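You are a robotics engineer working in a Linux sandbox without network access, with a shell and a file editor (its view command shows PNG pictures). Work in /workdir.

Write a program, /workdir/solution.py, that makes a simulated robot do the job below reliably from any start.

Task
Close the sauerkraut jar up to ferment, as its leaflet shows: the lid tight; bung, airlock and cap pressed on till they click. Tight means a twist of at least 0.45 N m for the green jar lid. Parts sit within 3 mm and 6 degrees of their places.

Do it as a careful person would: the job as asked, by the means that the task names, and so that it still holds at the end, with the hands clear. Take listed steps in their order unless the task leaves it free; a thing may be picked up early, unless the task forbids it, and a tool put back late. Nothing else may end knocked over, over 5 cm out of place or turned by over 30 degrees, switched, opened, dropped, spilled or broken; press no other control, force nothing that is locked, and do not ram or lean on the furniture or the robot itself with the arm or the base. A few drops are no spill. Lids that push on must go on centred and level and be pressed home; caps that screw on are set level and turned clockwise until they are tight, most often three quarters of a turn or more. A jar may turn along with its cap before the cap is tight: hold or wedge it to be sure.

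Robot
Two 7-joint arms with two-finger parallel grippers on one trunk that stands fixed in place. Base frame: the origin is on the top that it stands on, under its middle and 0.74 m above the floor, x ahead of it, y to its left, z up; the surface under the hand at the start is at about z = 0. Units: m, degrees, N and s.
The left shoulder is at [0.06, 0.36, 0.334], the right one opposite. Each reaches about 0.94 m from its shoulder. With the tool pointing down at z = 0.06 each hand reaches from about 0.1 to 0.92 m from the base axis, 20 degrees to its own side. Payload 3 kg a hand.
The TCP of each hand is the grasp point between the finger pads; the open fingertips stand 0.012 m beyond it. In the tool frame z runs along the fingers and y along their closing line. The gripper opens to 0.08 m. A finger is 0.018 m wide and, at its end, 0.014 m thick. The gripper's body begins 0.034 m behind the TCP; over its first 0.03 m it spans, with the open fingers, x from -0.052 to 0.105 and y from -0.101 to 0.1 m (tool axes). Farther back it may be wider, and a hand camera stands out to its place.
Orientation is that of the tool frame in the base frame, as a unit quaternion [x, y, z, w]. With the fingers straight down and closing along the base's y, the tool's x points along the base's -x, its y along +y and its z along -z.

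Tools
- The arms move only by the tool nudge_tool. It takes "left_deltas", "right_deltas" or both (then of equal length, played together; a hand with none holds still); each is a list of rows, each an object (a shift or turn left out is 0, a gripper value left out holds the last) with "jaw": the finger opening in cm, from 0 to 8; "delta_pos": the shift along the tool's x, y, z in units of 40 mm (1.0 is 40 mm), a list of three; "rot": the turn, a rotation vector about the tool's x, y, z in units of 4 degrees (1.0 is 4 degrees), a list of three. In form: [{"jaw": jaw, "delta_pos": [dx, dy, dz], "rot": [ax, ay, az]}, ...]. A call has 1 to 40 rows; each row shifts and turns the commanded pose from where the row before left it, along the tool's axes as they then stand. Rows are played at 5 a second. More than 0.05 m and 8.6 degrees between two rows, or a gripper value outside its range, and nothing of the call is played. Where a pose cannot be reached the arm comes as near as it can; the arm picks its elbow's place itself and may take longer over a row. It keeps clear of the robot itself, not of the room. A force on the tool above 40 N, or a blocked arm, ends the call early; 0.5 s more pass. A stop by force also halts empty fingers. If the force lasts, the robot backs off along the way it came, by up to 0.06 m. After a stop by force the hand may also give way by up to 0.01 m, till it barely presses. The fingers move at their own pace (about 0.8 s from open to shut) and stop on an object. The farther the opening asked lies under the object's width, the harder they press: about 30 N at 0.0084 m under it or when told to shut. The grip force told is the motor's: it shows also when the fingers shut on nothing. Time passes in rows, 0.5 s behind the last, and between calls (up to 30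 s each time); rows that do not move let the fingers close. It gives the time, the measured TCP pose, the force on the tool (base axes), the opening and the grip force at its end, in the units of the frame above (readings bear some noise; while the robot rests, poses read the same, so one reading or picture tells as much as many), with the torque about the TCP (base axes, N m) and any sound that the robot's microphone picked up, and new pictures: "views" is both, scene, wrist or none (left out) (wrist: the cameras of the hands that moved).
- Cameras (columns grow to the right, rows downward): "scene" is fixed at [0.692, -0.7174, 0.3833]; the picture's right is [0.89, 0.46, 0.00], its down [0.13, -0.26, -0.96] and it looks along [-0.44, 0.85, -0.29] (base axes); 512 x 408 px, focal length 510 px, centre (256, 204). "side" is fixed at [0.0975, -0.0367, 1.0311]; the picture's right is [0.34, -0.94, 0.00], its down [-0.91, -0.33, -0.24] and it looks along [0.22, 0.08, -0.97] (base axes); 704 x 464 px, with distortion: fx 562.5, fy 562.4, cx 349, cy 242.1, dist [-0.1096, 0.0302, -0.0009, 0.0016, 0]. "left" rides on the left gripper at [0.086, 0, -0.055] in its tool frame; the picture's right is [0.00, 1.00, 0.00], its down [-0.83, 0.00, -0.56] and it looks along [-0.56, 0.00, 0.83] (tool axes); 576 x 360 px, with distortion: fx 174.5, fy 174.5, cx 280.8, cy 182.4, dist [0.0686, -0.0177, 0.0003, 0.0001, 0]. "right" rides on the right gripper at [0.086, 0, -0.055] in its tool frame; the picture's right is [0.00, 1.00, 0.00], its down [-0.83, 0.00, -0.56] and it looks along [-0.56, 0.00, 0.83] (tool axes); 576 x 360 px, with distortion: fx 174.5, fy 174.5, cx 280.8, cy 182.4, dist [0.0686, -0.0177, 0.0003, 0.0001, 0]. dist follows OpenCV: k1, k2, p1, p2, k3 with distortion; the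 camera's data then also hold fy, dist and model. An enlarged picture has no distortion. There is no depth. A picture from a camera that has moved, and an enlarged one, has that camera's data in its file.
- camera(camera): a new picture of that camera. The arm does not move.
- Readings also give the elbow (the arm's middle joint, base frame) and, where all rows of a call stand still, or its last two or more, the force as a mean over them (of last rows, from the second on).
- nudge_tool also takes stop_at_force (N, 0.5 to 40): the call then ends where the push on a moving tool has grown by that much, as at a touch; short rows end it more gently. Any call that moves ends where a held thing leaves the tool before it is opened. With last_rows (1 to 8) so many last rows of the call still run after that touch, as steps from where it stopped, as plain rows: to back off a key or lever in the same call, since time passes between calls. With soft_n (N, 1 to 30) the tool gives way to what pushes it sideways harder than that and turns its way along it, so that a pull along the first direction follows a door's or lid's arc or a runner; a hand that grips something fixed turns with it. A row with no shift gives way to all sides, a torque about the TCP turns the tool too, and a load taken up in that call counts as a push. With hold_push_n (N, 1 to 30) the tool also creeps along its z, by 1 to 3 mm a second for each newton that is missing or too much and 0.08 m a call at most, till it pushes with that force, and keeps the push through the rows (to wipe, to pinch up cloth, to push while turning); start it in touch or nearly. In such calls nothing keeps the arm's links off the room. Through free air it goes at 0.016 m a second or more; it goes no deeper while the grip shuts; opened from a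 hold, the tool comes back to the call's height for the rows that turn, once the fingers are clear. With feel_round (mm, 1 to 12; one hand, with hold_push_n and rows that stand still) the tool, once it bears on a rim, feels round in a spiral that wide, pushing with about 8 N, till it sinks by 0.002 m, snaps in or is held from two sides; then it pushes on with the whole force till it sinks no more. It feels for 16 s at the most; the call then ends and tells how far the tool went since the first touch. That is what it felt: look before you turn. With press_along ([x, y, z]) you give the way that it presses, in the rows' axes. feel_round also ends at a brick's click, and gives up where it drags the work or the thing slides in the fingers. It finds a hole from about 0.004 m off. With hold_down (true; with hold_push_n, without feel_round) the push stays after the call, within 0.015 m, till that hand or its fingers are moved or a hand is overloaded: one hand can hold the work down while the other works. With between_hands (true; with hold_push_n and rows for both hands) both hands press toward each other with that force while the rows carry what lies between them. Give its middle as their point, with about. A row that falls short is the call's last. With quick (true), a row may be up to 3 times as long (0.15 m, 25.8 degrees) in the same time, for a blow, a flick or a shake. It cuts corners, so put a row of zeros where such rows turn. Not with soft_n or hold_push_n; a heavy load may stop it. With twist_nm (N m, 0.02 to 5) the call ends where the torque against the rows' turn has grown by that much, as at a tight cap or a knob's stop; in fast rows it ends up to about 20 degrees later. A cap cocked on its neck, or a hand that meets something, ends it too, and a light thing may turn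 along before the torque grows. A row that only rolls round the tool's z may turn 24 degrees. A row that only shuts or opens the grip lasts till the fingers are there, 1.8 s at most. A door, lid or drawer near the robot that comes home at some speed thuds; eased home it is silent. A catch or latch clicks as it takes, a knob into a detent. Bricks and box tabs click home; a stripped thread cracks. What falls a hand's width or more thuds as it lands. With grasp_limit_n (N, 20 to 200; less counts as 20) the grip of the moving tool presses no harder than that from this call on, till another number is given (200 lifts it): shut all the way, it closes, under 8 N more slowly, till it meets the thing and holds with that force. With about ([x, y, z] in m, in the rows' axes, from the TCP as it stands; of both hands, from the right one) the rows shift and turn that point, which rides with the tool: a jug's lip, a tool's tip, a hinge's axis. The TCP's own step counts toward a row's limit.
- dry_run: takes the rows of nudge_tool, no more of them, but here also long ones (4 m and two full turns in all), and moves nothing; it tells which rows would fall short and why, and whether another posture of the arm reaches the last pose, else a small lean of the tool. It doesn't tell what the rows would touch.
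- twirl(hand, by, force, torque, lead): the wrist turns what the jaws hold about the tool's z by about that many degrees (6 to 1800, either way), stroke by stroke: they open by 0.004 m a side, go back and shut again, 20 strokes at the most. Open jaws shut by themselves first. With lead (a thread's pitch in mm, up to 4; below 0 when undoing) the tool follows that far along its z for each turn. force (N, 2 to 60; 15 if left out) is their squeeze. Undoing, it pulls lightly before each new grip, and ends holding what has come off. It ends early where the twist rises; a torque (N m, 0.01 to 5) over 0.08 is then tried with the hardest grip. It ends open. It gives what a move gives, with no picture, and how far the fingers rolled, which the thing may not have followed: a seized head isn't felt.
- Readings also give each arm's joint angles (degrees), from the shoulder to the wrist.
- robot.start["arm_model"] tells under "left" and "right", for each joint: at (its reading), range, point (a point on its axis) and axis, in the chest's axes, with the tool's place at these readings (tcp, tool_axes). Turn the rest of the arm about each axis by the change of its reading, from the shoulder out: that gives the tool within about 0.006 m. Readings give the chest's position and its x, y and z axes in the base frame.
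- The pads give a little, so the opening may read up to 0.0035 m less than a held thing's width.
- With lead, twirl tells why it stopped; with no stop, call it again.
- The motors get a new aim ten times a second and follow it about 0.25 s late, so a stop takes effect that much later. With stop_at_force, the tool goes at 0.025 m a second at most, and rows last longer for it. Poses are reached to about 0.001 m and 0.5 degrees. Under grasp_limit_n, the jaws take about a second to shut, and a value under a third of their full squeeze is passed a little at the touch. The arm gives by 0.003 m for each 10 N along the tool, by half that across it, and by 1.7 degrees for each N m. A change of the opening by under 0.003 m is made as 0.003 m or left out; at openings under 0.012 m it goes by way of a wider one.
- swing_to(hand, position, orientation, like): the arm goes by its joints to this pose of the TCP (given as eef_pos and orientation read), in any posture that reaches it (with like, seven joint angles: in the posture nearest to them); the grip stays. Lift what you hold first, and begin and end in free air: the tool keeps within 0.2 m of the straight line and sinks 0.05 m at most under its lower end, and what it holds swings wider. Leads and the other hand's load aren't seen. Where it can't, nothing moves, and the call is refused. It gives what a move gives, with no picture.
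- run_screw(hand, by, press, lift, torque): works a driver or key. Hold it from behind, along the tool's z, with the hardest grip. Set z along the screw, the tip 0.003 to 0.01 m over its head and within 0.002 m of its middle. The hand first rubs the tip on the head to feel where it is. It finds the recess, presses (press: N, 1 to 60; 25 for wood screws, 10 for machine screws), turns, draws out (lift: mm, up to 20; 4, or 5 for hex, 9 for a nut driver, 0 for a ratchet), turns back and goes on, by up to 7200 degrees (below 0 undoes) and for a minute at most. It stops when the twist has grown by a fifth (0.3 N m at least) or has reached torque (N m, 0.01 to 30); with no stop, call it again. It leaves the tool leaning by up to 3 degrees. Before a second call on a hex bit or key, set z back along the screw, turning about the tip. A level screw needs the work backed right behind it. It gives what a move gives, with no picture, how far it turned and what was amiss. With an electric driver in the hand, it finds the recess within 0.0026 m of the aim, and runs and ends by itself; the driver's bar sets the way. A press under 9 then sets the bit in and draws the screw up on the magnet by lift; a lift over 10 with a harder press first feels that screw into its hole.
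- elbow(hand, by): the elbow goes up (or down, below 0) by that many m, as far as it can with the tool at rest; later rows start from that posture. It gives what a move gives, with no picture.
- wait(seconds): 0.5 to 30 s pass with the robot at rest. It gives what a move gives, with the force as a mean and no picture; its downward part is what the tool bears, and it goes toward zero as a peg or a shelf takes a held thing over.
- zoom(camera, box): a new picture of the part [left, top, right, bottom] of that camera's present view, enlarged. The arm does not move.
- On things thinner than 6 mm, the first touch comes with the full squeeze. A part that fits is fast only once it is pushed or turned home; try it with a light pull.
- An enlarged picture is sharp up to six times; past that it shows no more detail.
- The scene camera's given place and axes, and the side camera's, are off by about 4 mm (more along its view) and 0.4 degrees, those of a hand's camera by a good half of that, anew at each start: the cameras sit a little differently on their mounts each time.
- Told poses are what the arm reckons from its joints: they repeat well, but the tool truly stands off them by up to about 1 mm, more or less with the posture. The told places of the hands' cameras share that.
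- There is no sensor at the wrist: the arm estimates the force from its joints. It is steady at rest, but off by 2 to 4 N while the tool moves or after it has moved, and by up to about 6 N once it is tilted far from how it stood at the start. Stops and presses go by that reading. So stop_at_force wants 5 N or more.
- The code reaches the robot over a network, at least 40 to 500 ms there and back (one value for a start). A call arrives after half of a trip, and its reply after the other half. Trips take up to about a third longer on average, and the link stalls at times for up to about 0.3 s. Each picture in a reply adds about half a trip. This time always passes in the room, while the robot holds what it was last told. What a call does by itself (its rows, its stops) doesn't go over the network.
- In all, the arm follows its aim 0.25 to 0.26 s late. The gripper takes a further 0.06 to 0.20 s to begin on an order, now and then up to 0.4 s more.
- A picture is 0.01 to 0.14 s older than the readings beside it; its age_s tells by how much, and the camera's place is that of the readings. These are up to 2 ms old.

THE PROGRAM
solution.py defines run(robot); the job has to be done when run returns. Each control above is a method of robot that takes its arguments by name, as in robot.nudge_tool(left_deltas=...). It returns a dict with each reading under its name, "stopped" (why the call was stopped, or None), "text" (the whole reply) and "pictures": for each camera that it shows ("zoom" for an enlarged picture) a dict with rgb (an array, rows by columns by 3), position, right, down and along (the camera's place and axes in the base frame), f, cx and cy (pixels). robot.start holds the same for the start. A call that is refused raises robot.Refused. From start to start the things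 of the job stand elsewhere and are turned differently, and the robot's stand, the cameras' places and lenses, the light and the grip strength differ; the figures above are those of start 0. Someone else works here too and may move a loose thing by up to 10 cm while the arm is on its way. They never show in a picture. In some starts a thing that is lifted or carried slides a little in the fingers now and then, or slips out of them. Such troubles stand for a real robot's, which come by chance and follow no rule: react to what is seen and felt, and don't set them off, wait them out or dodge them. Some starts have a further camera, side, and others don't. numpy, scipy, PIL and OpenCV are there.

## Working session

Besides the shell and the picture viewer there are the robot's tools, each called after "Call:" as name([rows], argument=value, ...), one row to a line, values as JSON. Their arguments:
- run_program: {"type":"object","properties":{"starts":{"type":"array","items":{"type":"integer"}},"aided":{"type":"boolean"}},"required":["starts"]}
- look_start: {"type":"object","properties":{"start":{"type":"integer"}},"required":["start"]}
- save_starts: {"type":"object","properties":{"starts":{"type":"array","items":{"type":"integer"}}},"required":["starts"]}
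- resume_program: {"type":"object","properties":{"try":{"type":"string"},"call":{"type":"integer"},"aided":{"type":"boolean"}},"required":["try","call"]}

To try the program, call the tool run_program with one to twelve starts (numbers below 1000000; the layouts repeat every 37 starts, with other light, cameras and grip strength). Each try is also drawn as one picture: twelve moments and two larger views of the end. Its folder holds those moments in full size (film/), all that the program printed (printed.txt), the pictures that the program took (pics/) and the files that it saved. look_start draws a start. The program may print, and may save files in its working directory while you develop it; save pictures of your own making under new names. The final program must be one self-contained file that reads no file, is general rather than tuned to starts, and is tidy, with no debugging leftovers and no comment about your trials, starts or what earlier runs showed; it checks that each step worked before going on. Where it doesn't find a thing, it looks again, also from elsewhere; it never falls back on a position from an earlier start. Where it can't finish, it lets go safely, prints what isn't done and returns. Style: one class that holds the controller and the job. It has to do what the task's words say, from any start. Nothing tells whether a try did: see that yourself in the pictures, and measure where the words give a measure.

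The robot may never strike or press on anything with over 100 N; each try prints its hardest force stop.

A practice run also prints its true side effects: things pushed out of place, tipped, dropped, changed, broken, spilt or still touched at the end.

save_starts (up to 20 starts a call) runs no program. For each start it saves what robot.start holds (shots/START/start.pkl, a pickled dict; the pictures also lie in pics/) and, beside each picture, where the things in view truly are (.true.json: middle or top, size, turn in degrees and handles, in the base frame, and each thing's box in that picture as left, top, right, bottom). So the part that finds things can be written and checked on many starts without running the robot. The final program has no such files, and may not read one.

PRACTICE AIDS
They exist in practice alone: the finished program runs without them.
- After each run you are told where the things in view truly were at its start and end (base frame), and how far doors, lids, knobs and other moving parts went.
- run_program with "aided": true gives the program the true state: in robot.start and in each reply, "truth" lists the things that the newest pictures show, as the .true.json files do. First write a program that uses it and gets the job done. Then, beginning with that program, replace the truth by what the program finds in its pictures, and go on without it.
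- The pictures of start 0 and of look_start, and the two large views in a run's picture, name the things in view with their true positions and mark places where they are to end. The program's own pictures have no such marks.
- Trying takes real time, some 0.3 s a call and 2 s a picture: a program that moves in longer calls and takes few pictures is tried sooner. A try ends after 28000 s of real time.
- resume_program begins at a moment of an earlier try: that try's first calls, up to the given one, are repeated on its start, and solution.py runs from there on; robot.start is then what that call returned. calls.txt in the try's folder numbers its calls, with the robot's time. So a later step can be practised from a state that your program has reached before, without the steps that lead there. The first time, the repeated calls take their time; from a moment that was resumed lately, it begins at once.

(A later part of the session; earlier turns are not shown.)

```bash
cd /workdir; ls; ls runs | tail -20; grep "@ " runs/074_start*/log.txt | cut -c1-220; grep "passed its limit" runs/074_start*/log.txt | cut -c1-250
```

```text
ba.pkl
ba.py
dev
fake.py
lg
m.png
m2.png
mk.sh
mkres.py
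mksnap.py
mont.py
ov.py
pics
pl.sh
plan.py
rec.py
runs
shots
show.py
sm
solution.py
src
src_old1
src_old2
src_old3
src_old4
src_old5
start0
sw.pkl
t1.py
t10.py
t11.py
t12.py
t13.py
t14.py
t15.py
t16.py
t17.py
t18.py
t19.py
t2.py
t20.py
t21.py
t22.py
t23.py
t24.py
t25.py
t26.py
t27.py
t28.py
t29.py
t3.py
t30.py
t31.py
t32.py
t4.py
t5.py
t6.py
t7.py
t8.py
t9.py
tr.py
vis.py
072_start23
072_start7
073_start24
073_start25
073_start26
073_start27
073_start28
073_start29
073_start30
073_start32
073_start33
073_start34
073_start35
073_start36
074_start1
074_start30
074_start32
074_start33
074_start36
074_start7
runs/074_start1/log.txt:[48 52] @ var 0 dt 1.2 21.0/8 21.0/7 21.0/8 rose 11 tilt 0
runs/074_start1/log.txt:[58 62] @ var 1 dt 1.9 19.9/11 19.7/10 19.7/11 rose 11 tilt 0
runs/074_start1/log.txt:[68 70] @ var 2 dt 1.5 17.8/14 17.8/15 17.8/15 rose 12 tilt 0
runs/074_start1/log.txt:[78 80] @ var 3 dt 1.5 17.2/19 17.2/19 19.3/1 rose 10 tilt 0
runs/074_start1/log.txt:[88 89] @ var 4 dt 1.7 16.2/21 16.2/21 16.2/21 rose 12 tilt 0
runs/074_start1/log.txt:[98 98] @ var 5 dt 2.0 16.8/18 16.8/17 16.8/18 rose 10 tilt 0
runs/074_start1/log.txt:[109 108] @ var 6 dt 2.5 25.6/0 19.5/9 19.5/9 19.5/9 rose 10 tilt 0
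runs/074_start1/log.txt:[119 117] @ var 0 dt 1.0 21.2/6 21.0/6 21.2/6 rose 10 tilt 0
runs/074_start1/log.txt:[129 126] @ var 1 dt 2.1 19.5/8! 19.1/9 19.1/9 rose 11 tilt 0
runs/074_start1/log.txt:[139 135] @ var 2 dt 1.7 18.3/12 18.3/12 18.3/12 rose 12 tilt 0
runs/074_start1/log.txt:[149 144] @ var 3 dt 1.1 16.4/19 16.8/16 16.8/16 rose 12 tilt 0
runs/074_start1/log.txt:[159 153] @ var 4 dt 1.7 16.2/24 16.0/23 16.0/23 rose 10 tilt 2
runs/074_start1/log.txt:[169 163] @ var 5 dt 1.8 17.0/16 16.8/17 16.8/17 rose 12 tilt 0
runs/074_start1/log.txt:[180 172] @ var 6 dt 2.1 25.8/0 19.1/8 19.1/9 19.1/8 rose 11 tilt 0
runs/074_start1/log.txt:[190 181] @ var 0 dt 0.9 20.2/6 19.7/1 21.0/4 rose 11 tilt 0
runs/074_start1/log.txt:[200 190] @ var 1 dt 1.8 19.1/9 19.1/8 19.1/9 rose 11 tilt 1
runs/074_start1/log.txt:[210 199] @ var 2 dt 1.3 17.2/7 17.6/13 17.6/13 rose 12 tilt 0
runs/074_start1/log.txt:[220 209] @ var 3 dt 1.7 16.6/18 16.6/18 16.6/18 rose 9 tilt 1
runs/074_start1/log.txt:[230 218] @ var 4 dt 1.7 16.0/21 16.0/21 16.0/22 rose 12 tilt 1
runs/074_start1/log.txt:[240 228] @ var 5 dt 2.0 16.8/18 16.8/18 16.8/17 rose 12 tilt 1
runs/074_start1/log.txt:[251 237] @ var 6 dt 2.1 25.6/0 19.3/9 19.3/10 19.3/9 rose 11 tilt 0
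runs/074_start1/log.txt:[261 245] @ var 0 dt 1.1 20.6/6 20.6/4 20.6/5 rose 10 tilt 0
runs/074_start1/log.txt:[271 254] @ var 1 dt 1.1 19.5/8 19.5/7 19.5/7 rose 12 tilt 0
runs/074_start1/log.txt:[281 263] @ var 2 dt 1.7 18.1/13 18.1/14 18.1/13 rose 12 tilt 1
runs/074_start1/log.txt:[291 272] @ var 3 dt 1.0 16.8/18 16.8/18 16.8/17 rose 11 tilt 0
runs/074_start1/log.txt:[301 281] @ var 4 dt 1.7 15.5/24 15.5/24 15.5/24 rose 12 tilt 0
runs/074_start1/log.txt:[311 291] @ var 5 dt 1.9 16.8/17 16.8/18 16.8/17 rose 11 tilt 1
runs/074_start1/log.txt:[322 301] @ var 6 dt 2.5 25.6/0 19.5/9 19.5/9 19.5/10 rose 11 tilt 0
runs/074_start1/log.txt:[332 310] @ var 0 dt 1.6 20.4/5 20.4/6 20.4/6 rose 12 tilt 0
runs/074_start1/log.txt:[342 320] @ var 1 dt 2.1 19.3/8! 19.5/8 19.5/8 rose 12 tilt 1
runs/074_start1/log.txt:[352 329] @ var 2 dt 1.6 17.8/13 17.8/12 17.8/12 rose 11 tilt 0
runs/074_start1/log.txt:[362 338] @ var 3 dt 1.5 16.6/18 16.6/18 16.6/18 rose 12 tilt 1
runs/074_start1/log.txt:[372 347] @ var 4 dt 1.7 15.8/24 15.8/25 15.8/24 rose 11 tilt 1
runs/074_start1/log.txt:[382 357] @ var 5 dt 1.9 17.0/18 16.8/18 16.8/18 rose 11 tilt 0
runs/074_start1/log.txt:[393 367] @ var 6 dt 1.9 25.6/0 19.9/11 19.5/9 18.9/7 rose 12 tilt 0
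runs/074_start30/log.txt:[49 52] @ var 0 dt 1.3 19.5/10! 19.5/10 19.5/10 rose 12 tilt 0
runs/074_start30/log.txt:[59 62] @ var 1 dt 1.7 19.5/8 19.5/8 19.5/8 rose 11 tilt 0
runs/074_start30/log.txt:[69 72] @ var 2 dt 1.5 18.0/14 18.0/13 18.0/13 rose 12 tilt 0
runs/074_start30/log.txt:[79 82] @ var 3 dt 1.1 16.8/19 16.8/19 16.8/19 rose 9 tilt 0
runs/074_start30/log.txt:[89 92] @ var 4 dt 1.7 16.5/21 16.5/21 16.5/20 rose 10 tilt 0
runs/074_start30/log.txt:[99 102] @ var 5 dt 1.9 17.1/18 17.1/17 17.1/17 rose 11 tilt 0
runs/074_start30/log.txt:[110 113] @ var 6 dt 2.9 26.1/0 19.8/9 19.8/9 19.8/9 rose 10 tilt 0
runs/074_start30/log.txt:[120 122] @ var 0 dt 1.2 21.0/5 21.3/5 21.3/5 rose 11 tilt 0
runs/074_start30/log.txt:[130 132] @ var 1 dt 1.8 19.5/9 19.5/8 19.5/8 rose 11 tilt 0
runs/074_start30/log.txt:[140 141] @ var 2 dt 1.6 18.0/14 18.0/13 18.0/14 rose 12 tilt 1
runs/074_start30/log.txt:[150 150] @ var 3 dt 1.2 16.8/20 16.8/20 16.8/20 rose 10 tilt 1
runs/074_start30/log.txt:[160 160] @ var 4 dt 1.9 16.2/21 16.2/21 16.2/22 rose 10 tilt 1
runs/074_start30/log.txt:[170 170] @ var 5 dt 1.8 17.4/17 16.8/18 16.8/18 rose 11 tilt 0
runs/074_start30/log.txt:[181 182] @ var 6 dt 3.1 25.8/0 19.5/9 19.5/9 19.5/9 rose 11 tilt 0
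runs/074_start30/log.txt:[191 191] @ var 0 dt 1.1 21.0/5 21.0/5 21.0/5 rose 10 tilt 0
runs/074_start30/log.txt:[201 201] @ var 1 dt 1.4 18.3/9! 18.6/4 19.5/8 rose 13 tilt 0
runs/074_start30/log.txt:[211 210] @ var 2 dt 1.5 18.0/13 18.0/14 18.0/13 rose 9 tilt 0
runs/074_start30/log.txt:[221 220] @ var 3 dt 1.2 17.1/20 17.1/20 17.1/20 rose 12 tilt 0
runs/074_start30/log.txt:[231 229] @ var 4 dt 1.9 16.5/22 16.5/21 16.5/21 rose 10 tilt 2
runs/074_start30/log.txt:[241 239] @ var 5 dt 1.8 17.1/18 17.1/18 17.1/17 rose 11 tilt 0
runs/074_start30/log.txt:[252 250] @ var 6 dt 2.7 26.1/0 19.8/9 19.5/9 19.5/8 rose 11 tilt 1
runs/074_start30/log.txt:[262 259] @ var 0 dt 1.0 21.0/6 21.0/6 21.0/5 rose 10 tilt 0
runs/074_start30/log.txt:[272 268] @ var 1 dt 1.0 18.6/11 19.5/8 19.2/9 rose 10 tilt 0
runs/074_start30/log.txt:[282 278] @ var 2 dt 1.9 18.0/13 18.0/14 18.0/13 rose 12 tilt 0
runs/074_start30/log.txt:[292 287] @ var 3 dt 1.0 16.8/19 16.8/19 16.8/19 rose 13 tilt 1
runs/074_start30/log.txt:[302 296] @ var 4 dt 1.0 17.1/17 16.5/21 16.5/21 rose 10 tilt 0
runs/074_start30/log.txt:[312 306] @ var 5 dt 1.8 17.1/18 17.1/18 17.1/17 rose 11 tilt 1
runs/074_start30/log.txt:[323 316] @ var 6 dt 2.8 26.1/0 19.5/9 19.5/9 19.5/9 rose 11 tilt 0
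runs/074_start30/log.txt:[333 325] @ var 0 dt 1.0 21.0/5 21.0/5 21.0/5 rose 11 tilt 0
runs/074_start30/log.txt:[343 335] @ var 1 dt 2.0 19.5/9 19.5/8 19.5/8 rose 10 tilt 0
runs/074_start30/log.txt:[353 345] @ var 2 dt 1.5 18.0/13 18.0/14 18.0/13 rose 12 tilt 0
runs/074_start30/log.txt:[363 354] @ var 3 dt 1.0 16.8/20 17.1/17 17.1/18 rose 10 tilt 0
runs/074_start30/log.txt:[373 364] @ var 4 dt 1.7 15.6/19 16.2/21 16.2/21 rose 12 tilt 0
runs/074_start30/log.txt:[383 374] @ var 5 dt 1.8 17.4/16 16.8/18 16.8/18 rose 12 tilt 1
runs/074_start30/log.txt:[394 384] @ var 6 dt 2.2 25.8/0 18.3/11 19.2/9 19.2/9 rose 12 tilt 1
runs/074_start32/log.txt:[48 61] @ var 0 dt 1.4 21.5/5 21.5/4 21.5/5 rose 11 tilt 0
runs/074_start32/log.txt:[58 71] @ var 1 dt 1.2 19.9/7 19.9/7 19.9/6 rose 12 tilt 1
runs/074_start32/log.txt:[68 83] @ var 2 dt 1.9 18.5/10 18.5/10 18.5/10 rose 8 tilt 0
runs/074_start32/log.txt:[78 94] @ var 3 dt 1.4 17.9/12! 17.9/13 17.8/13 rose 10 tilt 0
runs/074_start32/log.txt:[88 105] @ var 4 dt 1.7 16.9/17 16.9/17 16.9/16 rose 12 tilt 0
runs/074_start32/log.txt:[98 116] @ var 5 dt 1.6 17.8/13 16.8/18 16.8/17 rose 10 tilt 0
runs/074_start32/log.txt:[109 128] @ var 6 dt 2.4 25.9/0 20.2/7 20.2/6 20.2/6 rose 11 tilt 0
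runs/074_start32/log.txt:[119 139] @ var 0 dt 1.4 21.5/4 21.5/4 21.5/3 rose 11 tilt 0
runs/074_start32/log.txt:[129 150] @ var 1 dt 1.3 19.8/7 19.8/7 19.8/7 rose 11 tilt 0
runs/074_start32/log.txt:[139 161] @ var 2 dt 1.8 19.1/10 19.0/11 19.0/11 rose 11 tilt 1
runs/074_start32/log.txt:[149 172] @ var 3 dt 1.2 18.0/12 17.7/14 17.7/13 rose 12 tilt 1
runs/074_start32/log.txt:[159 183] @ var 4 dt 1.8 16.8/17 16.8/17 16.8/17 rose 11 tilt 0
runs/074_start32/log.txt:[169 196] @ var 5 dt 2.4 16.8/17 16.8/17 16.8/17 rose 11 tilt 0
runs/074_start32/log.txt:[180 207] @ var 6 dt 2.4 25.9/0 20.0/6 20.0/6 20.0/7 rose 11 tilt 1
runs/074_start32/log.txt:[190 218] @ var 0 dt 1.4 21.3/6 21.5/6 21.5/7 rose 10 tilt 0
runs/074_start32/log.txt:[200 229] @ var 1 dt 1.3 20.2/8 20.2/8 20.2/8 rose 11 tilt 0
runs/074_start32/log.txt:[210 240] @ var 2 dt 1.7 18.6/10 18.6/10 18.6/10 rose 10 tilt 1
runs/074_start32/log.txt:[220 252] @ var 3 dt 1.9 17.6/14 17.6/14 17.6/14 rose 10 tilt 0
runs/074_start32/log.txt:[230 264] @ var 4 dt 2.0 16.9/17 16.9/16 16.9/17 rose 12 tilt 1
runs/074_start32/log.txt:[240 276] @ var 5 dt 2.0 17.8/13 16.8/17 16.8/17 rose 12 tilt 1
runs/074_start32/log.txt:[251 287] @ var 6 dt 2.4 25.9/0 20.1/6 20.0/6 20.0/6 rose 11 tilt 0
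runs/074_start32/log.txt:[261 299] @ var 0 dt 1.4 21.6/4 21.6/5 21.6/4 rose 11 tilt 0
runs/074_start32/log.txt:[271 310] @ var 1 dt 1.4 20.1/8 20.1/7 20.1/8 rose 10 tilt 0
runs/074_start32/log.txt:[281 321] @ var 2 dt 1.7 18.6/11 18.6/10 18.6/10 rose 11 tilt 0
runs/074_start32/log.txt:[291 332] @ var 3 dt 1.4 17.9/12 17.9/13 17.9/13 rose 12 tilt 1
runs/074_start32/log.txt:[301 344] @ var 4 dt 1.9 16.9/16 16.9/17 16.9/16 rose 10 tilt 1
runs/074_start32/log.txt:[311 356] @ var 5 dt 2.4 17.0/18 16.9/17 16.9/17 rose 10 tilt 1
runs/074_start32/log.txt:[322 368] @ var 6 dt 2.4 25.9/0 20.4/7 20.2/6 20.2/7 rose 10 tilt 0
runs/074_start32/log.txt:[332 379] @ var 0 dt 1.4 21.5/4 21.5/4 21.5/4 rose 12 tilt 0
runs/074_start32/log.txt:[342 390] @ var 1 dt 1.4 20.2/8 20.1/8 20.1/8 rose 10 tilt 0
runs/074_start32/log.txt:[352 401] @ var 2 dt 1.8 18.9/10 18.9/10 18.9/10 rose 11 tilt 0
runs/074_start32/log.txt:[362 413] @ var 3 dt 1.9 18.1/13 18.1/14 18.1/14 rose 11 tilt 0
runs/074_start32/log.txt:[372 424] @ var 4 dt 1.9 16.9/16 16.9/16 16.9/16 rose 12 tilt 1
runs/074_start32/log.txt:[382 436] @ var 5 dt 1.9 17.4/17 17.0/16 17.0/16 rose 10 tilt 0
runs/074_start32/log.txt:[393 448] @ var 6 dt 3.0 26.0/0 19.9/7 19.9/7 19.9/8 rose 10 tilt 0
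runs/074_start33/log.txt:[48 57] @ var 0 dt 1.1 20.2/6 20.2/6 20.2/6 rose 11 tilt 0
runs/074_start33/log.txt:[58 68] @ var 1 dt 1.9 14.6/37! 18.9/10 18.9/10 rose 11 tilt 1
runs/074_start33/log.txt:[68 78] @ var 2 dt 2.0 17.8/13 17.9/14 17.9/14 rose 11 tilt 0
runs/074_start33/log.txt:[78 88] @ var 3 dt 1.3 16.3/21 16.3/21 16.3/21 rose 10 tilt 0
runs/074_start33/log.txt:[88 99] @ var 4 dt 2.0 15.7/25 15.7/26 15.7/26 rose 12 tilt 1
runs/074_start33/log.txt:[98 110] @ var 5 dt 2.3 17.0/18 17.0/18 17.0/18 rose 11 tilt 0
runs/074_start33/log.txt:[109 122] @ var 6 dt 2.4 25.9/0 17.9/16 19.0/10 19.0/10 rose 10 tilt 0
runs/074_start33/log.txt:[119 131] @ var 0 dt 1.2 18.9/10! 18.9/10 18.9/10 rose 12 tilt 0
runs/074_start33/log.txt:[129 142] @ var 1 dt 2.1 19.4/7! 18.9/10 18.9/10 rose 10 tilt 0
runs/074_start33/log.txt:[139 152] @ var 2 dt 1.1 17.1/17 17.4/16 17.4/16 rose 12 tilt 0
runs/074_start33/log.txt:[149 162] @ var 3 dt 1.6 16.3/23 16.3/22 16.3/22 rose 11 tilt 1
runs/074_start33/log.txt:[159 173] @ var 4 dt 1.6 15.5/26 15.7/27 15.7/27 rose 10 tilt 1
runs/074_start33/log.txt:[169 184] @ var 5 dt 2.3 17.0/18 17.0/18 17.0/18 rose 12 tilt 0
runs/074_start33/log.txt:[180 196] @ var 6 dt 2.9 25.9/0 18.2/4! 18.9/10 18.9/11 rose 10 tilt 0
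runs/074_start33/log.txt:[190 206] @ var 0 dt 1.2 19.0/10! 19.0/10 19.0/10 rose 12 tilt 1
runs/074_start33/log.txt:[200 216] @ var 1 dt 1.5 15.0/31! 19.4/7 19.0/9 rose 11 tilt 0
runs/074_start33/log.txt:[210 227] @ var 2 dt 1.8 17.6/15 17.6/15 17.6/15 rose 10 tilt 0
runs/074_start33/log.txt:[220 238] @ var 3 dt 2.0 16.6/20 16.5/20 16.5/20 rose 11 tilt 0
runs/074_start33/log.txt:[230 248] @ var 4 dt 1.3 15.5/28 15.4/29 15.4/28 rose 11 tilt 1
runs/074_start33/log.txt:[240 259] @ var 5 dt 2.3 17.0/18 17.0/18 17.0/18 rose 11 tilt 1
runs/074_start33/log.txt:[251 270] @ var 6 dt 2.8 25.9/0 16.2/7! 18.1/15 19.7/9! rose 8 tilt 0
runs/074_start33/log.txt:[261 281] @ var 0 dt 1.4 19.5/0! 20.8/5 20.6/5 rose 12 tilt 0
runs/074_start33/log.txt:[271 291] @ var 1 dt 1.7 16.6/0! 19.0/10 19.0/10 rose 11 tilt 2
runs/074_start33/log.txt:[281 302] @ var 2 dt 1.8 17.8/12 17.9/13 17.9/14 rose 13 tilt 1
runs/074_start33/log.txt:[291 312] @ var 3 dt 1.5 16.3/21 16.3/21 16.3/22 rose 9 tilt 0
runs/074_start33/log.txt:[301 323] @ var 4 dt 1.7 15.4/29 15.4/29 15.4/29 rose 10 tilt 0
runs/074_start33/log.txt:[311 334] @ var 5 dt 2.4 17.0/18 17.0/18 17.0/18 rose 11 tilt 1
runs/074_start33/log.txt:[322 346] @ var 6 dt 2.5 25.9/0 15.0/30! 17.8/14 17.6/0 rose -2 tilt 7
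runs/074_start33/log.txt:[332 357] @ var 0 dt 1.2 19.2/10! 19.2/9 19.2/9 rose 13 tilt 0
runs/074_start33/log.txt:[342 367] @ var 1 dt 1.5 15.4/30! 15.4/30 15.4/30 rose 11 tilt 2
runs/074_start33/log.txt:[352 378] @ var 2 dt 1.8 17.9/14 17.9/14 17.9/14 rose 12 tilt 0
runs/074_start33/log.txt:[362 388] @ var 3 dt 1.9 16.6/20 16.6/20 16.6/20 rose 11 tilt 0
runs/074_start33/log.txt:[372 398] @ var 4 dt 1.3 15.4/28 15.4/28 15.4/28 rose 11 tilt 0
runs/074_start33/log.txt:[382 409] @ var 5 dt 1.9 17.9/14 17.0/18 17.0/18 rose 12 tilt 1
runs/074_start33/log.txt:[393 420] @ var 6 dt 2.4 25.9/0 15.5/30! 15.5/30 15.5/31 rose 11 tilt 0
runs/074_start36/log.txt:[49 52] @ var 0 dt 1.0 21.6/8 20.5/8 20.3/6 rose 11 tilt 0
runs/074_start36/log.txt:[59 61] @ var 1 dt 1.3 15.3/30! 15.3/30 15.3/30 rose 11 tilt 0
runs/074_start36/log.txt:[69 71] @ var 2 dt 1.5 17.8/15 17.8/15 17.8/15 rose 10 tilt 0
runs/074_start36/log.txt:[79 80] @ var 3 dt 1.0 17.5/16! 16.9/19 16.9/19 rose 10 tilt 1
runs/074_start36/log.txt:[89 90] @ var 4 dt 1.6 15.8/24 15.8/24 15.8/24 rose 11 tilt 0
runs/074_start36/log.txt:[99 100] @ var 5 dt 2.2 17.5/16 16.9/20 16.9/20 rose 11 tilt 0
runs/074_start36/log.txt:[110 110] @ var 6 dt 2.0 25.9/0 19.6/8 19.8/8 19.6/8 rose 11 tilt 0
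runs/074_start36/log.txt:[120 118] @ var 0 dt 1.0 20.9/5 21.1/6 21.1/5 rose 10 tilt 0
runs/074_start36/log.txt:[130 128] @ var 1 dt 1.7 19.3/10 19.3/9 19.3/10 rose 11 tilt 1
runs/074_start36/log.txt:[140 137] @ var 2 dt 1.0 17.5/17 17.8/15 17.8/14 rose 12 tilt 1
runs/074_start36/log.txt:[150 147] @ var 3 dt 1.7 16.6/22 16.6/22 16.6/21 rose 11 tilt 1
runs/074_start36/log.txt:[160 156] @ var 4 dt 1.7 16.0/24 16.0/24 16.0/24 rose 11 tilt 0
runs/074_start36/log.txt:[170 166] @ var 5 dt 2.2 16.9/20 16.9/18 16.9/19 rose 10 tilt 0
runs/074_start36/log.txt:[181 176] @ var 6 dt 2.0 25.9/0 19.1/10 19.1/10 19.1/10 rose 12 tilt 0
runs/074_start36/log.txt:[191 184] @ var 0 dt 1.2 18.4/3! 21.1/6 21.1/6 rose 11 tilt 0
runs/074_start36/log.txt:[201 193] @ var 1 dt 1.2 19.1/10 19.1/11 19.1/10 rose 13 tilt 0
runs/074_start36/log.txt:[211 203] @ var 2 dt 1.8 17.8/14 17.8/14 17.8/14 rose 11 tilt 0
runs/074_start36/log.txt:[221 212] @ var 3 dt 1.1 17.6/25! 16.6/21 16.6/21 rose 9 tilt 0
runs/074_start36/log.txt:[231 221] @ var 4 dt 1.6 16.0/24 16.0/24 16.0/24 rose 11 tilt 0
runs/074_start36/log.txt:[241 232] @ var 5 dt 2.2 17.3/17 17.3/17 17.3/17 rose 10 tilt 0
runs/074_start36/log.txt:[252 242] @ var 6 dt 2.0 26.3/0 18.7/16 19.8/8 19.1/10 rose 12 tilt 1
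runs/074_start36/log.txt:[262 251] @ var 0 dt 1.2 19.3/2! 20.5/6 20.5/7 rose 11 tilt 1
runs/074_start36/log.txt:[272 260] @ var 1 dt 1.2 19.4/8 19.4/9 19.4/9 rose 12 tilt 0
runs/074_start36/log.txt:[282 269] @ var 2 dt 1.7 17.8/15 17.8/15 17.8/15 rose 12 tilt 2
runs/074_start36/log.txt:[292 279] @ var 3 dt 1.6 17.1/19 17.1/20 17.1/20 rose 11 tilt 0
runs/074_start36/log.txt:[302 288] @ var 4 dt 1.6 15.7/27 15.7/26 15.7/26 rose 12 tilt 0
runs/074_start36/log.txt:[312 297] @ var 5 dt 1.8 18.2/16 17.3/18 17.3/18 rose 10 tilt 1
runs/074_start36/log.txt:[323 308] @ var 6 dt 2.4 26.3/0 18.9/11 18.9/10 18.9/11 rose 12 tilt 1
runs/074_start36/log.txt:[333 317] @ var 0 dt 1.3 16.0/25! 21.2/7 21.1/6 rose 11 tilt 0
runs/074_start36/log.txt:[343 326] @ var 1 dt 1.2 18.2/17 19.4/8 19.4/8 rose 13 tilt 0
runs/074_start36/log.txt:[353 335] @ var 2 dt 1.4 18.4/12! 17.8/14 17.8/14 rose 11 tilt 0
runs/074_start36/log.txt:[363 344] @ var 3 dt 1.8 16.9/19 16.9/19 16.9/19 rose 12 tilt 1
runs/074_start36/log.txt:[373 353] @ var 4 dt 1.7 15.8/27 15.8/27 15.8/27 rose 11 tilt 1
runs/074_start36/log.txt:[383 363] @ var 5 dt 2.2 17.5/17 16.9/19 16.9/19 rose 12 tilt 0
runs/074_start36/log.txt:[394 373] @ var 6 dt 2.0 25.9/0 19.8/8 19.1/10 19.1/10 rose 11 tilt 2
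runs/074_start7/log.txt:[50 61] @ var 0 dt 1.1 21.0/6 21.0/6 21.0/7 rose 11 tilt 1
runs/074_start7/log.txt:[60 72] @ var 1 dt 1.6 19.8/9 19.8/9 19.8/9 rose 11 tilt 0
runs/074_start7/log.txt:[70 83] @ var 2 dt 1.9 18.7/13 18.7/13 18.7/13 rose 11 tilt 1
runs/074_start7/log.txt:[80 94] @ var 3 dt 1.8 17.8/17 17.8/17 17.8/17 rose 11 tilt 0
runs/074_start7/log.txt:[90 106] @ var 4 dt 1.8 17.3/21 17.3/22 17.3/21 rose 11 tilt 0
runs/074_start7/log.txt:[100 117] @ var 5 dt 2.2 17.8/19 17.5/18 17.5/18 rose 11 tilt 0
runs/074_start7/log.txt:[111 128] @ var 6 dt 2.3 25.6/0 19.9/9 19.9/9 19.9/9 rose 12 tilt 1
runs/074_start7/log.txt:[121 139] @ var 0 dt 1.2 21.5/4 21.5/5 21.5/5 rose 10 tilt 0
runs/074_start7/log.txt:[131 149] @ var 1 dt 1.3 19.9/8 19.9/9 19.9/9 rose 10 tilt 1
runs/074_start7/log.txt:[141 160] @ var 2 dt 1.8 18.7/13 18.7/14 18.7/13 rose 12 tilt 1
runs/074_start7/log.txt:[151 171] @ var 3 dt 1.9 17.8/17 17.8/18 17.8/17 rose 11 tilt 1
runs/074_start7/log.txt:[161 183] @ var 4 dt 2.0 17.3/21 17.1/21 17.1/21 rose 11 tilt 1
runs/074_start7/log.txt:[171 194] @ var 5 dt 1.7 18.7/16 17.7/18 17.7/19 rose 10 tilt 0
runs/074_start7/log.txt:[182 205] @ var 6 dt 2.3 25.6/0 20.1/8 20.1/9 20.1/9 rose 11 tilt 0
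runs/074_start7/log.txt:[192 216] @ var 0 dt 1.1 21.5/5 21.5/5 21.5/5 rose 11 tilt 0
runs/074_start7/log.txt:[202 226] @ var 1 dt 1.3 19.9/9 19.9/10 19.9/9 rose 11 tilt 1
runs/074_start7/log.txt:[212 237] @ var 2 dt 1.8 18.9/13 18.9/13 18.9/13 rose 11 tilt 0
runs/074_start7/log.txt:[222 247] @ var 3 dt 1.1 18.1/15! 18.0/17 18.0/17 rose 12 tilt 1
runs/074_start7/log.txt:[232 259] @ var 4 dt 2.0 17.3/21 17.3/20 17.3/21 rose 10 tilt 0
runs/074_start7/log.txt:[242 270] @ var 5 dt 2.2 17.5/18 17.5/19 17.5/19 rose 10 tilt 1
runs/074_start7/log.txt:[253 282] @ var 6 dt 2.3 25.5/0 20.1/9 20.3/9 20.3/9 rose 11 tilt 0
runs/074_start7/log.txt:[263 292] @ var 0 dt 1.1 21.6/5 21.6/5 21.6/5 rose 11 tilt 0
runs/074_start7/log.txt:[273 303] @ var 1 dt 1.6 19.9/8 19.9/8 19.9/9 rose 11 tilt 0
runs/074_start7/log.txt:[283 315] @ var 2 dt 2.0 18.7/13 18.7/12 18.7/12 rose 11 tilt 1
runs/074_start7/log.txt:[293 325] @ var 3 dt 1.7 17.8/17 17.8/16 17.8/17 rose 10 tilt 2
runs/074_start7/log.txt:[303 337] @ var 4 dt 2.0 17.3/21 17.3/21 17.3/21 rose 12 tilt 0
runs/074_start7/log.txt:[313 348] @ var 5 dt 2.2 17.8/18 17.8/18 17.8/18 rose 12 tilt 1
runs/074_start7/log.txt:[324 360] @ var 6 dt 2.7 25.8/0 20.3/9 20.3/9 20.3/9 rose 13 tilt 0
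runs/074_start7/log.txt:[334 370] @ var 0 dt 1.2 21.7/6 21.5/8 21.1/7 rose 11 tilt 0
runs/074_start7/log.txt:[344 381] @ var 1 dt 1.8 20.3/10 20.3/10 20.3/10 rose 11 tilt 0
runs/074_start7/log.txt:[354 392] @ var 2 dt 1.8 18.9/13 18.9/12 18.9/12 rose 11 tilt 0
runs/074_start7/log.txt:[364 403] @ var 3 dt 1.9 17.8/17 17.8/17 17.8/17 rose 11 tilt 0
runs/074_start7/log.txt:[374 415] @ var 4 dt 2.2 17.3/21 17.3/21 17.3/21 rose 12 tilt 0
runs/074_start7/log.txt:[384 426] @ var 5 dt 1.9 18.9/13 17.5/19 17.5/19 rose 11 tilt 0
runs/074_start7/log.txt:[395 437] @ var 6 dt 2.4 25.6/0 19.9/8 19.9/9 21.3/0 rose 9 tilt 0
runs/074_start1/log.txt:[339 318]    nudge_tool right {} stopped in row 1 (right hand): the force on the tool passed its limit  [] F [ 1.4  0.2 -0.4] T [-0.23, 0.08, -0.28] at [ 402.6 -231.8   25.1]
runs/074_start32/log.txt:[75 92]    nudge_tool right {} stopped in row 1 (right hand): the force on the tool passed its limit  [] F [-0.8 -2.9  5.3] T [0.36, 0.03, 0.0] at [ 427.7 -144.8   26.7]
runs/074_start33/log.txt:[323 348]    nudge_tool right {} stopped in row 3 (right hand): the force on the tool passed its limit  [] F [-0.5 -1.   4.4] T [0.17, -0.06, -0.03] at [ 320.3 -136.9   41.6]
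runs/074_start36/log.txt:[76 79]    nudge_tool right {} stopped in row 1 (right hand): the force on the tool passed its limit  [] F [ 0.1  0.3 -0.2] T [-0.16, -0.1, 0.13] at [286.3 -47.   26.1]
runs/074_start36/log.txt:[218 210]    nudge_tool right {} stopped in row 1 (right hand): the force on the tool passed its limit  [] F [0.4 1.1 0.3] T [0.09, -0.28, 0.2] at [281.  -46.2  25.7]
runs/074_start36/log.txt:[350 333]    nudge_tool right {} stopped in row 1 (right hand): the force on the tool passed its limit  [] F [ 1.1 -0.3  3.3] T [-0.01, -0.14, 0.11] at [276.4 -44.5  26.5]
runs/074_start7/log.txt:[219 245]    nudge_tool right {} stopped in row 1 (right hand): the force on the tool passed its limit  [] F [-0.2 -0.2 -1.2] T [-0.04, 0.07, -0.12] at [ 355.  -125.9   33.7]
```

```bash
cd /workdir; cat dev/exp.py; wc -l src/*.py; cat mk.sh
```

```text
def MAIN(s):
    s.survey(); s.inspect('bung'); hand='right'
    def true():
        s.robot.camera(camera=hand); t=s.robot.truth[NAMES['bung']]; return np.array(t['centre']),t['tilt']
    c,_=true(); z0=c[2]+0.0125-0.0003
    s.swing(hand,s.posture_over(hand,np.array([c[0],c[1],z0+0.02])))
    st=lambda: '%.1f/%.0f%s'%(s.opening(hand)*1000,s.reading[hand+'_grip_force'],'!' if s.reading['stopped'] else '')
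    for k in range(35):
        var=k%7; c,t=true()
        if t>20: s.log('@ fell'); break
        s.play(hand,[{'jaw':3.78}],grasp_limit_n=200); s.glide(hand,s.upright(hand,np.array([c[0],c[1],z0+0.02]))); s.roll(hand,s.random.uniform(-10,10))
        s.glide(hand,s.upright(hand,np.array([c[0],c[1],z0])),0.005); out=[]; t0=s.reading['clock']
        if var<5: s.play(hand,[{'jaw':(25.8-(6,8,10,12,14)[var])/10}]); out.append(st())
        elif var==5: s.play(hand,[{'jaw':0}],grasp_limit_n=20); out.append(st())
        else: s.play(hand,[{'jaw':2.58}]); out.append(st()); s.play(hand,[{'jaw':1.78}]); out.append(st())
        dt=s.reading['clock']-t0
        s.call('wait',seconds=0.5); out.append(st())
        s.lift(hand,0.012); out.append(st()); c2,t2=true()
        s.log('@ var',var,'dt %.1f'%dt,*out,'rose %.0f tilt %d'%((c2[2]-c[2])*1000,t2))
        s.glide(hand,s.upright(hand,np.array([c[0],c[1],z0+0.001])),0.004)
    s.play(hand,[{'jaw':5}],grasp_limit_n=200); s.lift(hand,0.05)
   73 src/a_head.py
  127 src/b_arm.py
  144 src/c_shapes.py
  171 src/d_see.py
  293 src/e_move.py
  235 src/f_find.py
  525 src/g_job.py
 1568 total
#!/bin/bash
# mk.sh [extra dev files]: builds solution.py
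cd /workdir; cat src/[a-z]_*.py "$@" > solution.py; python -c "import ast;ast.parse(open('solution.py').read())"
```

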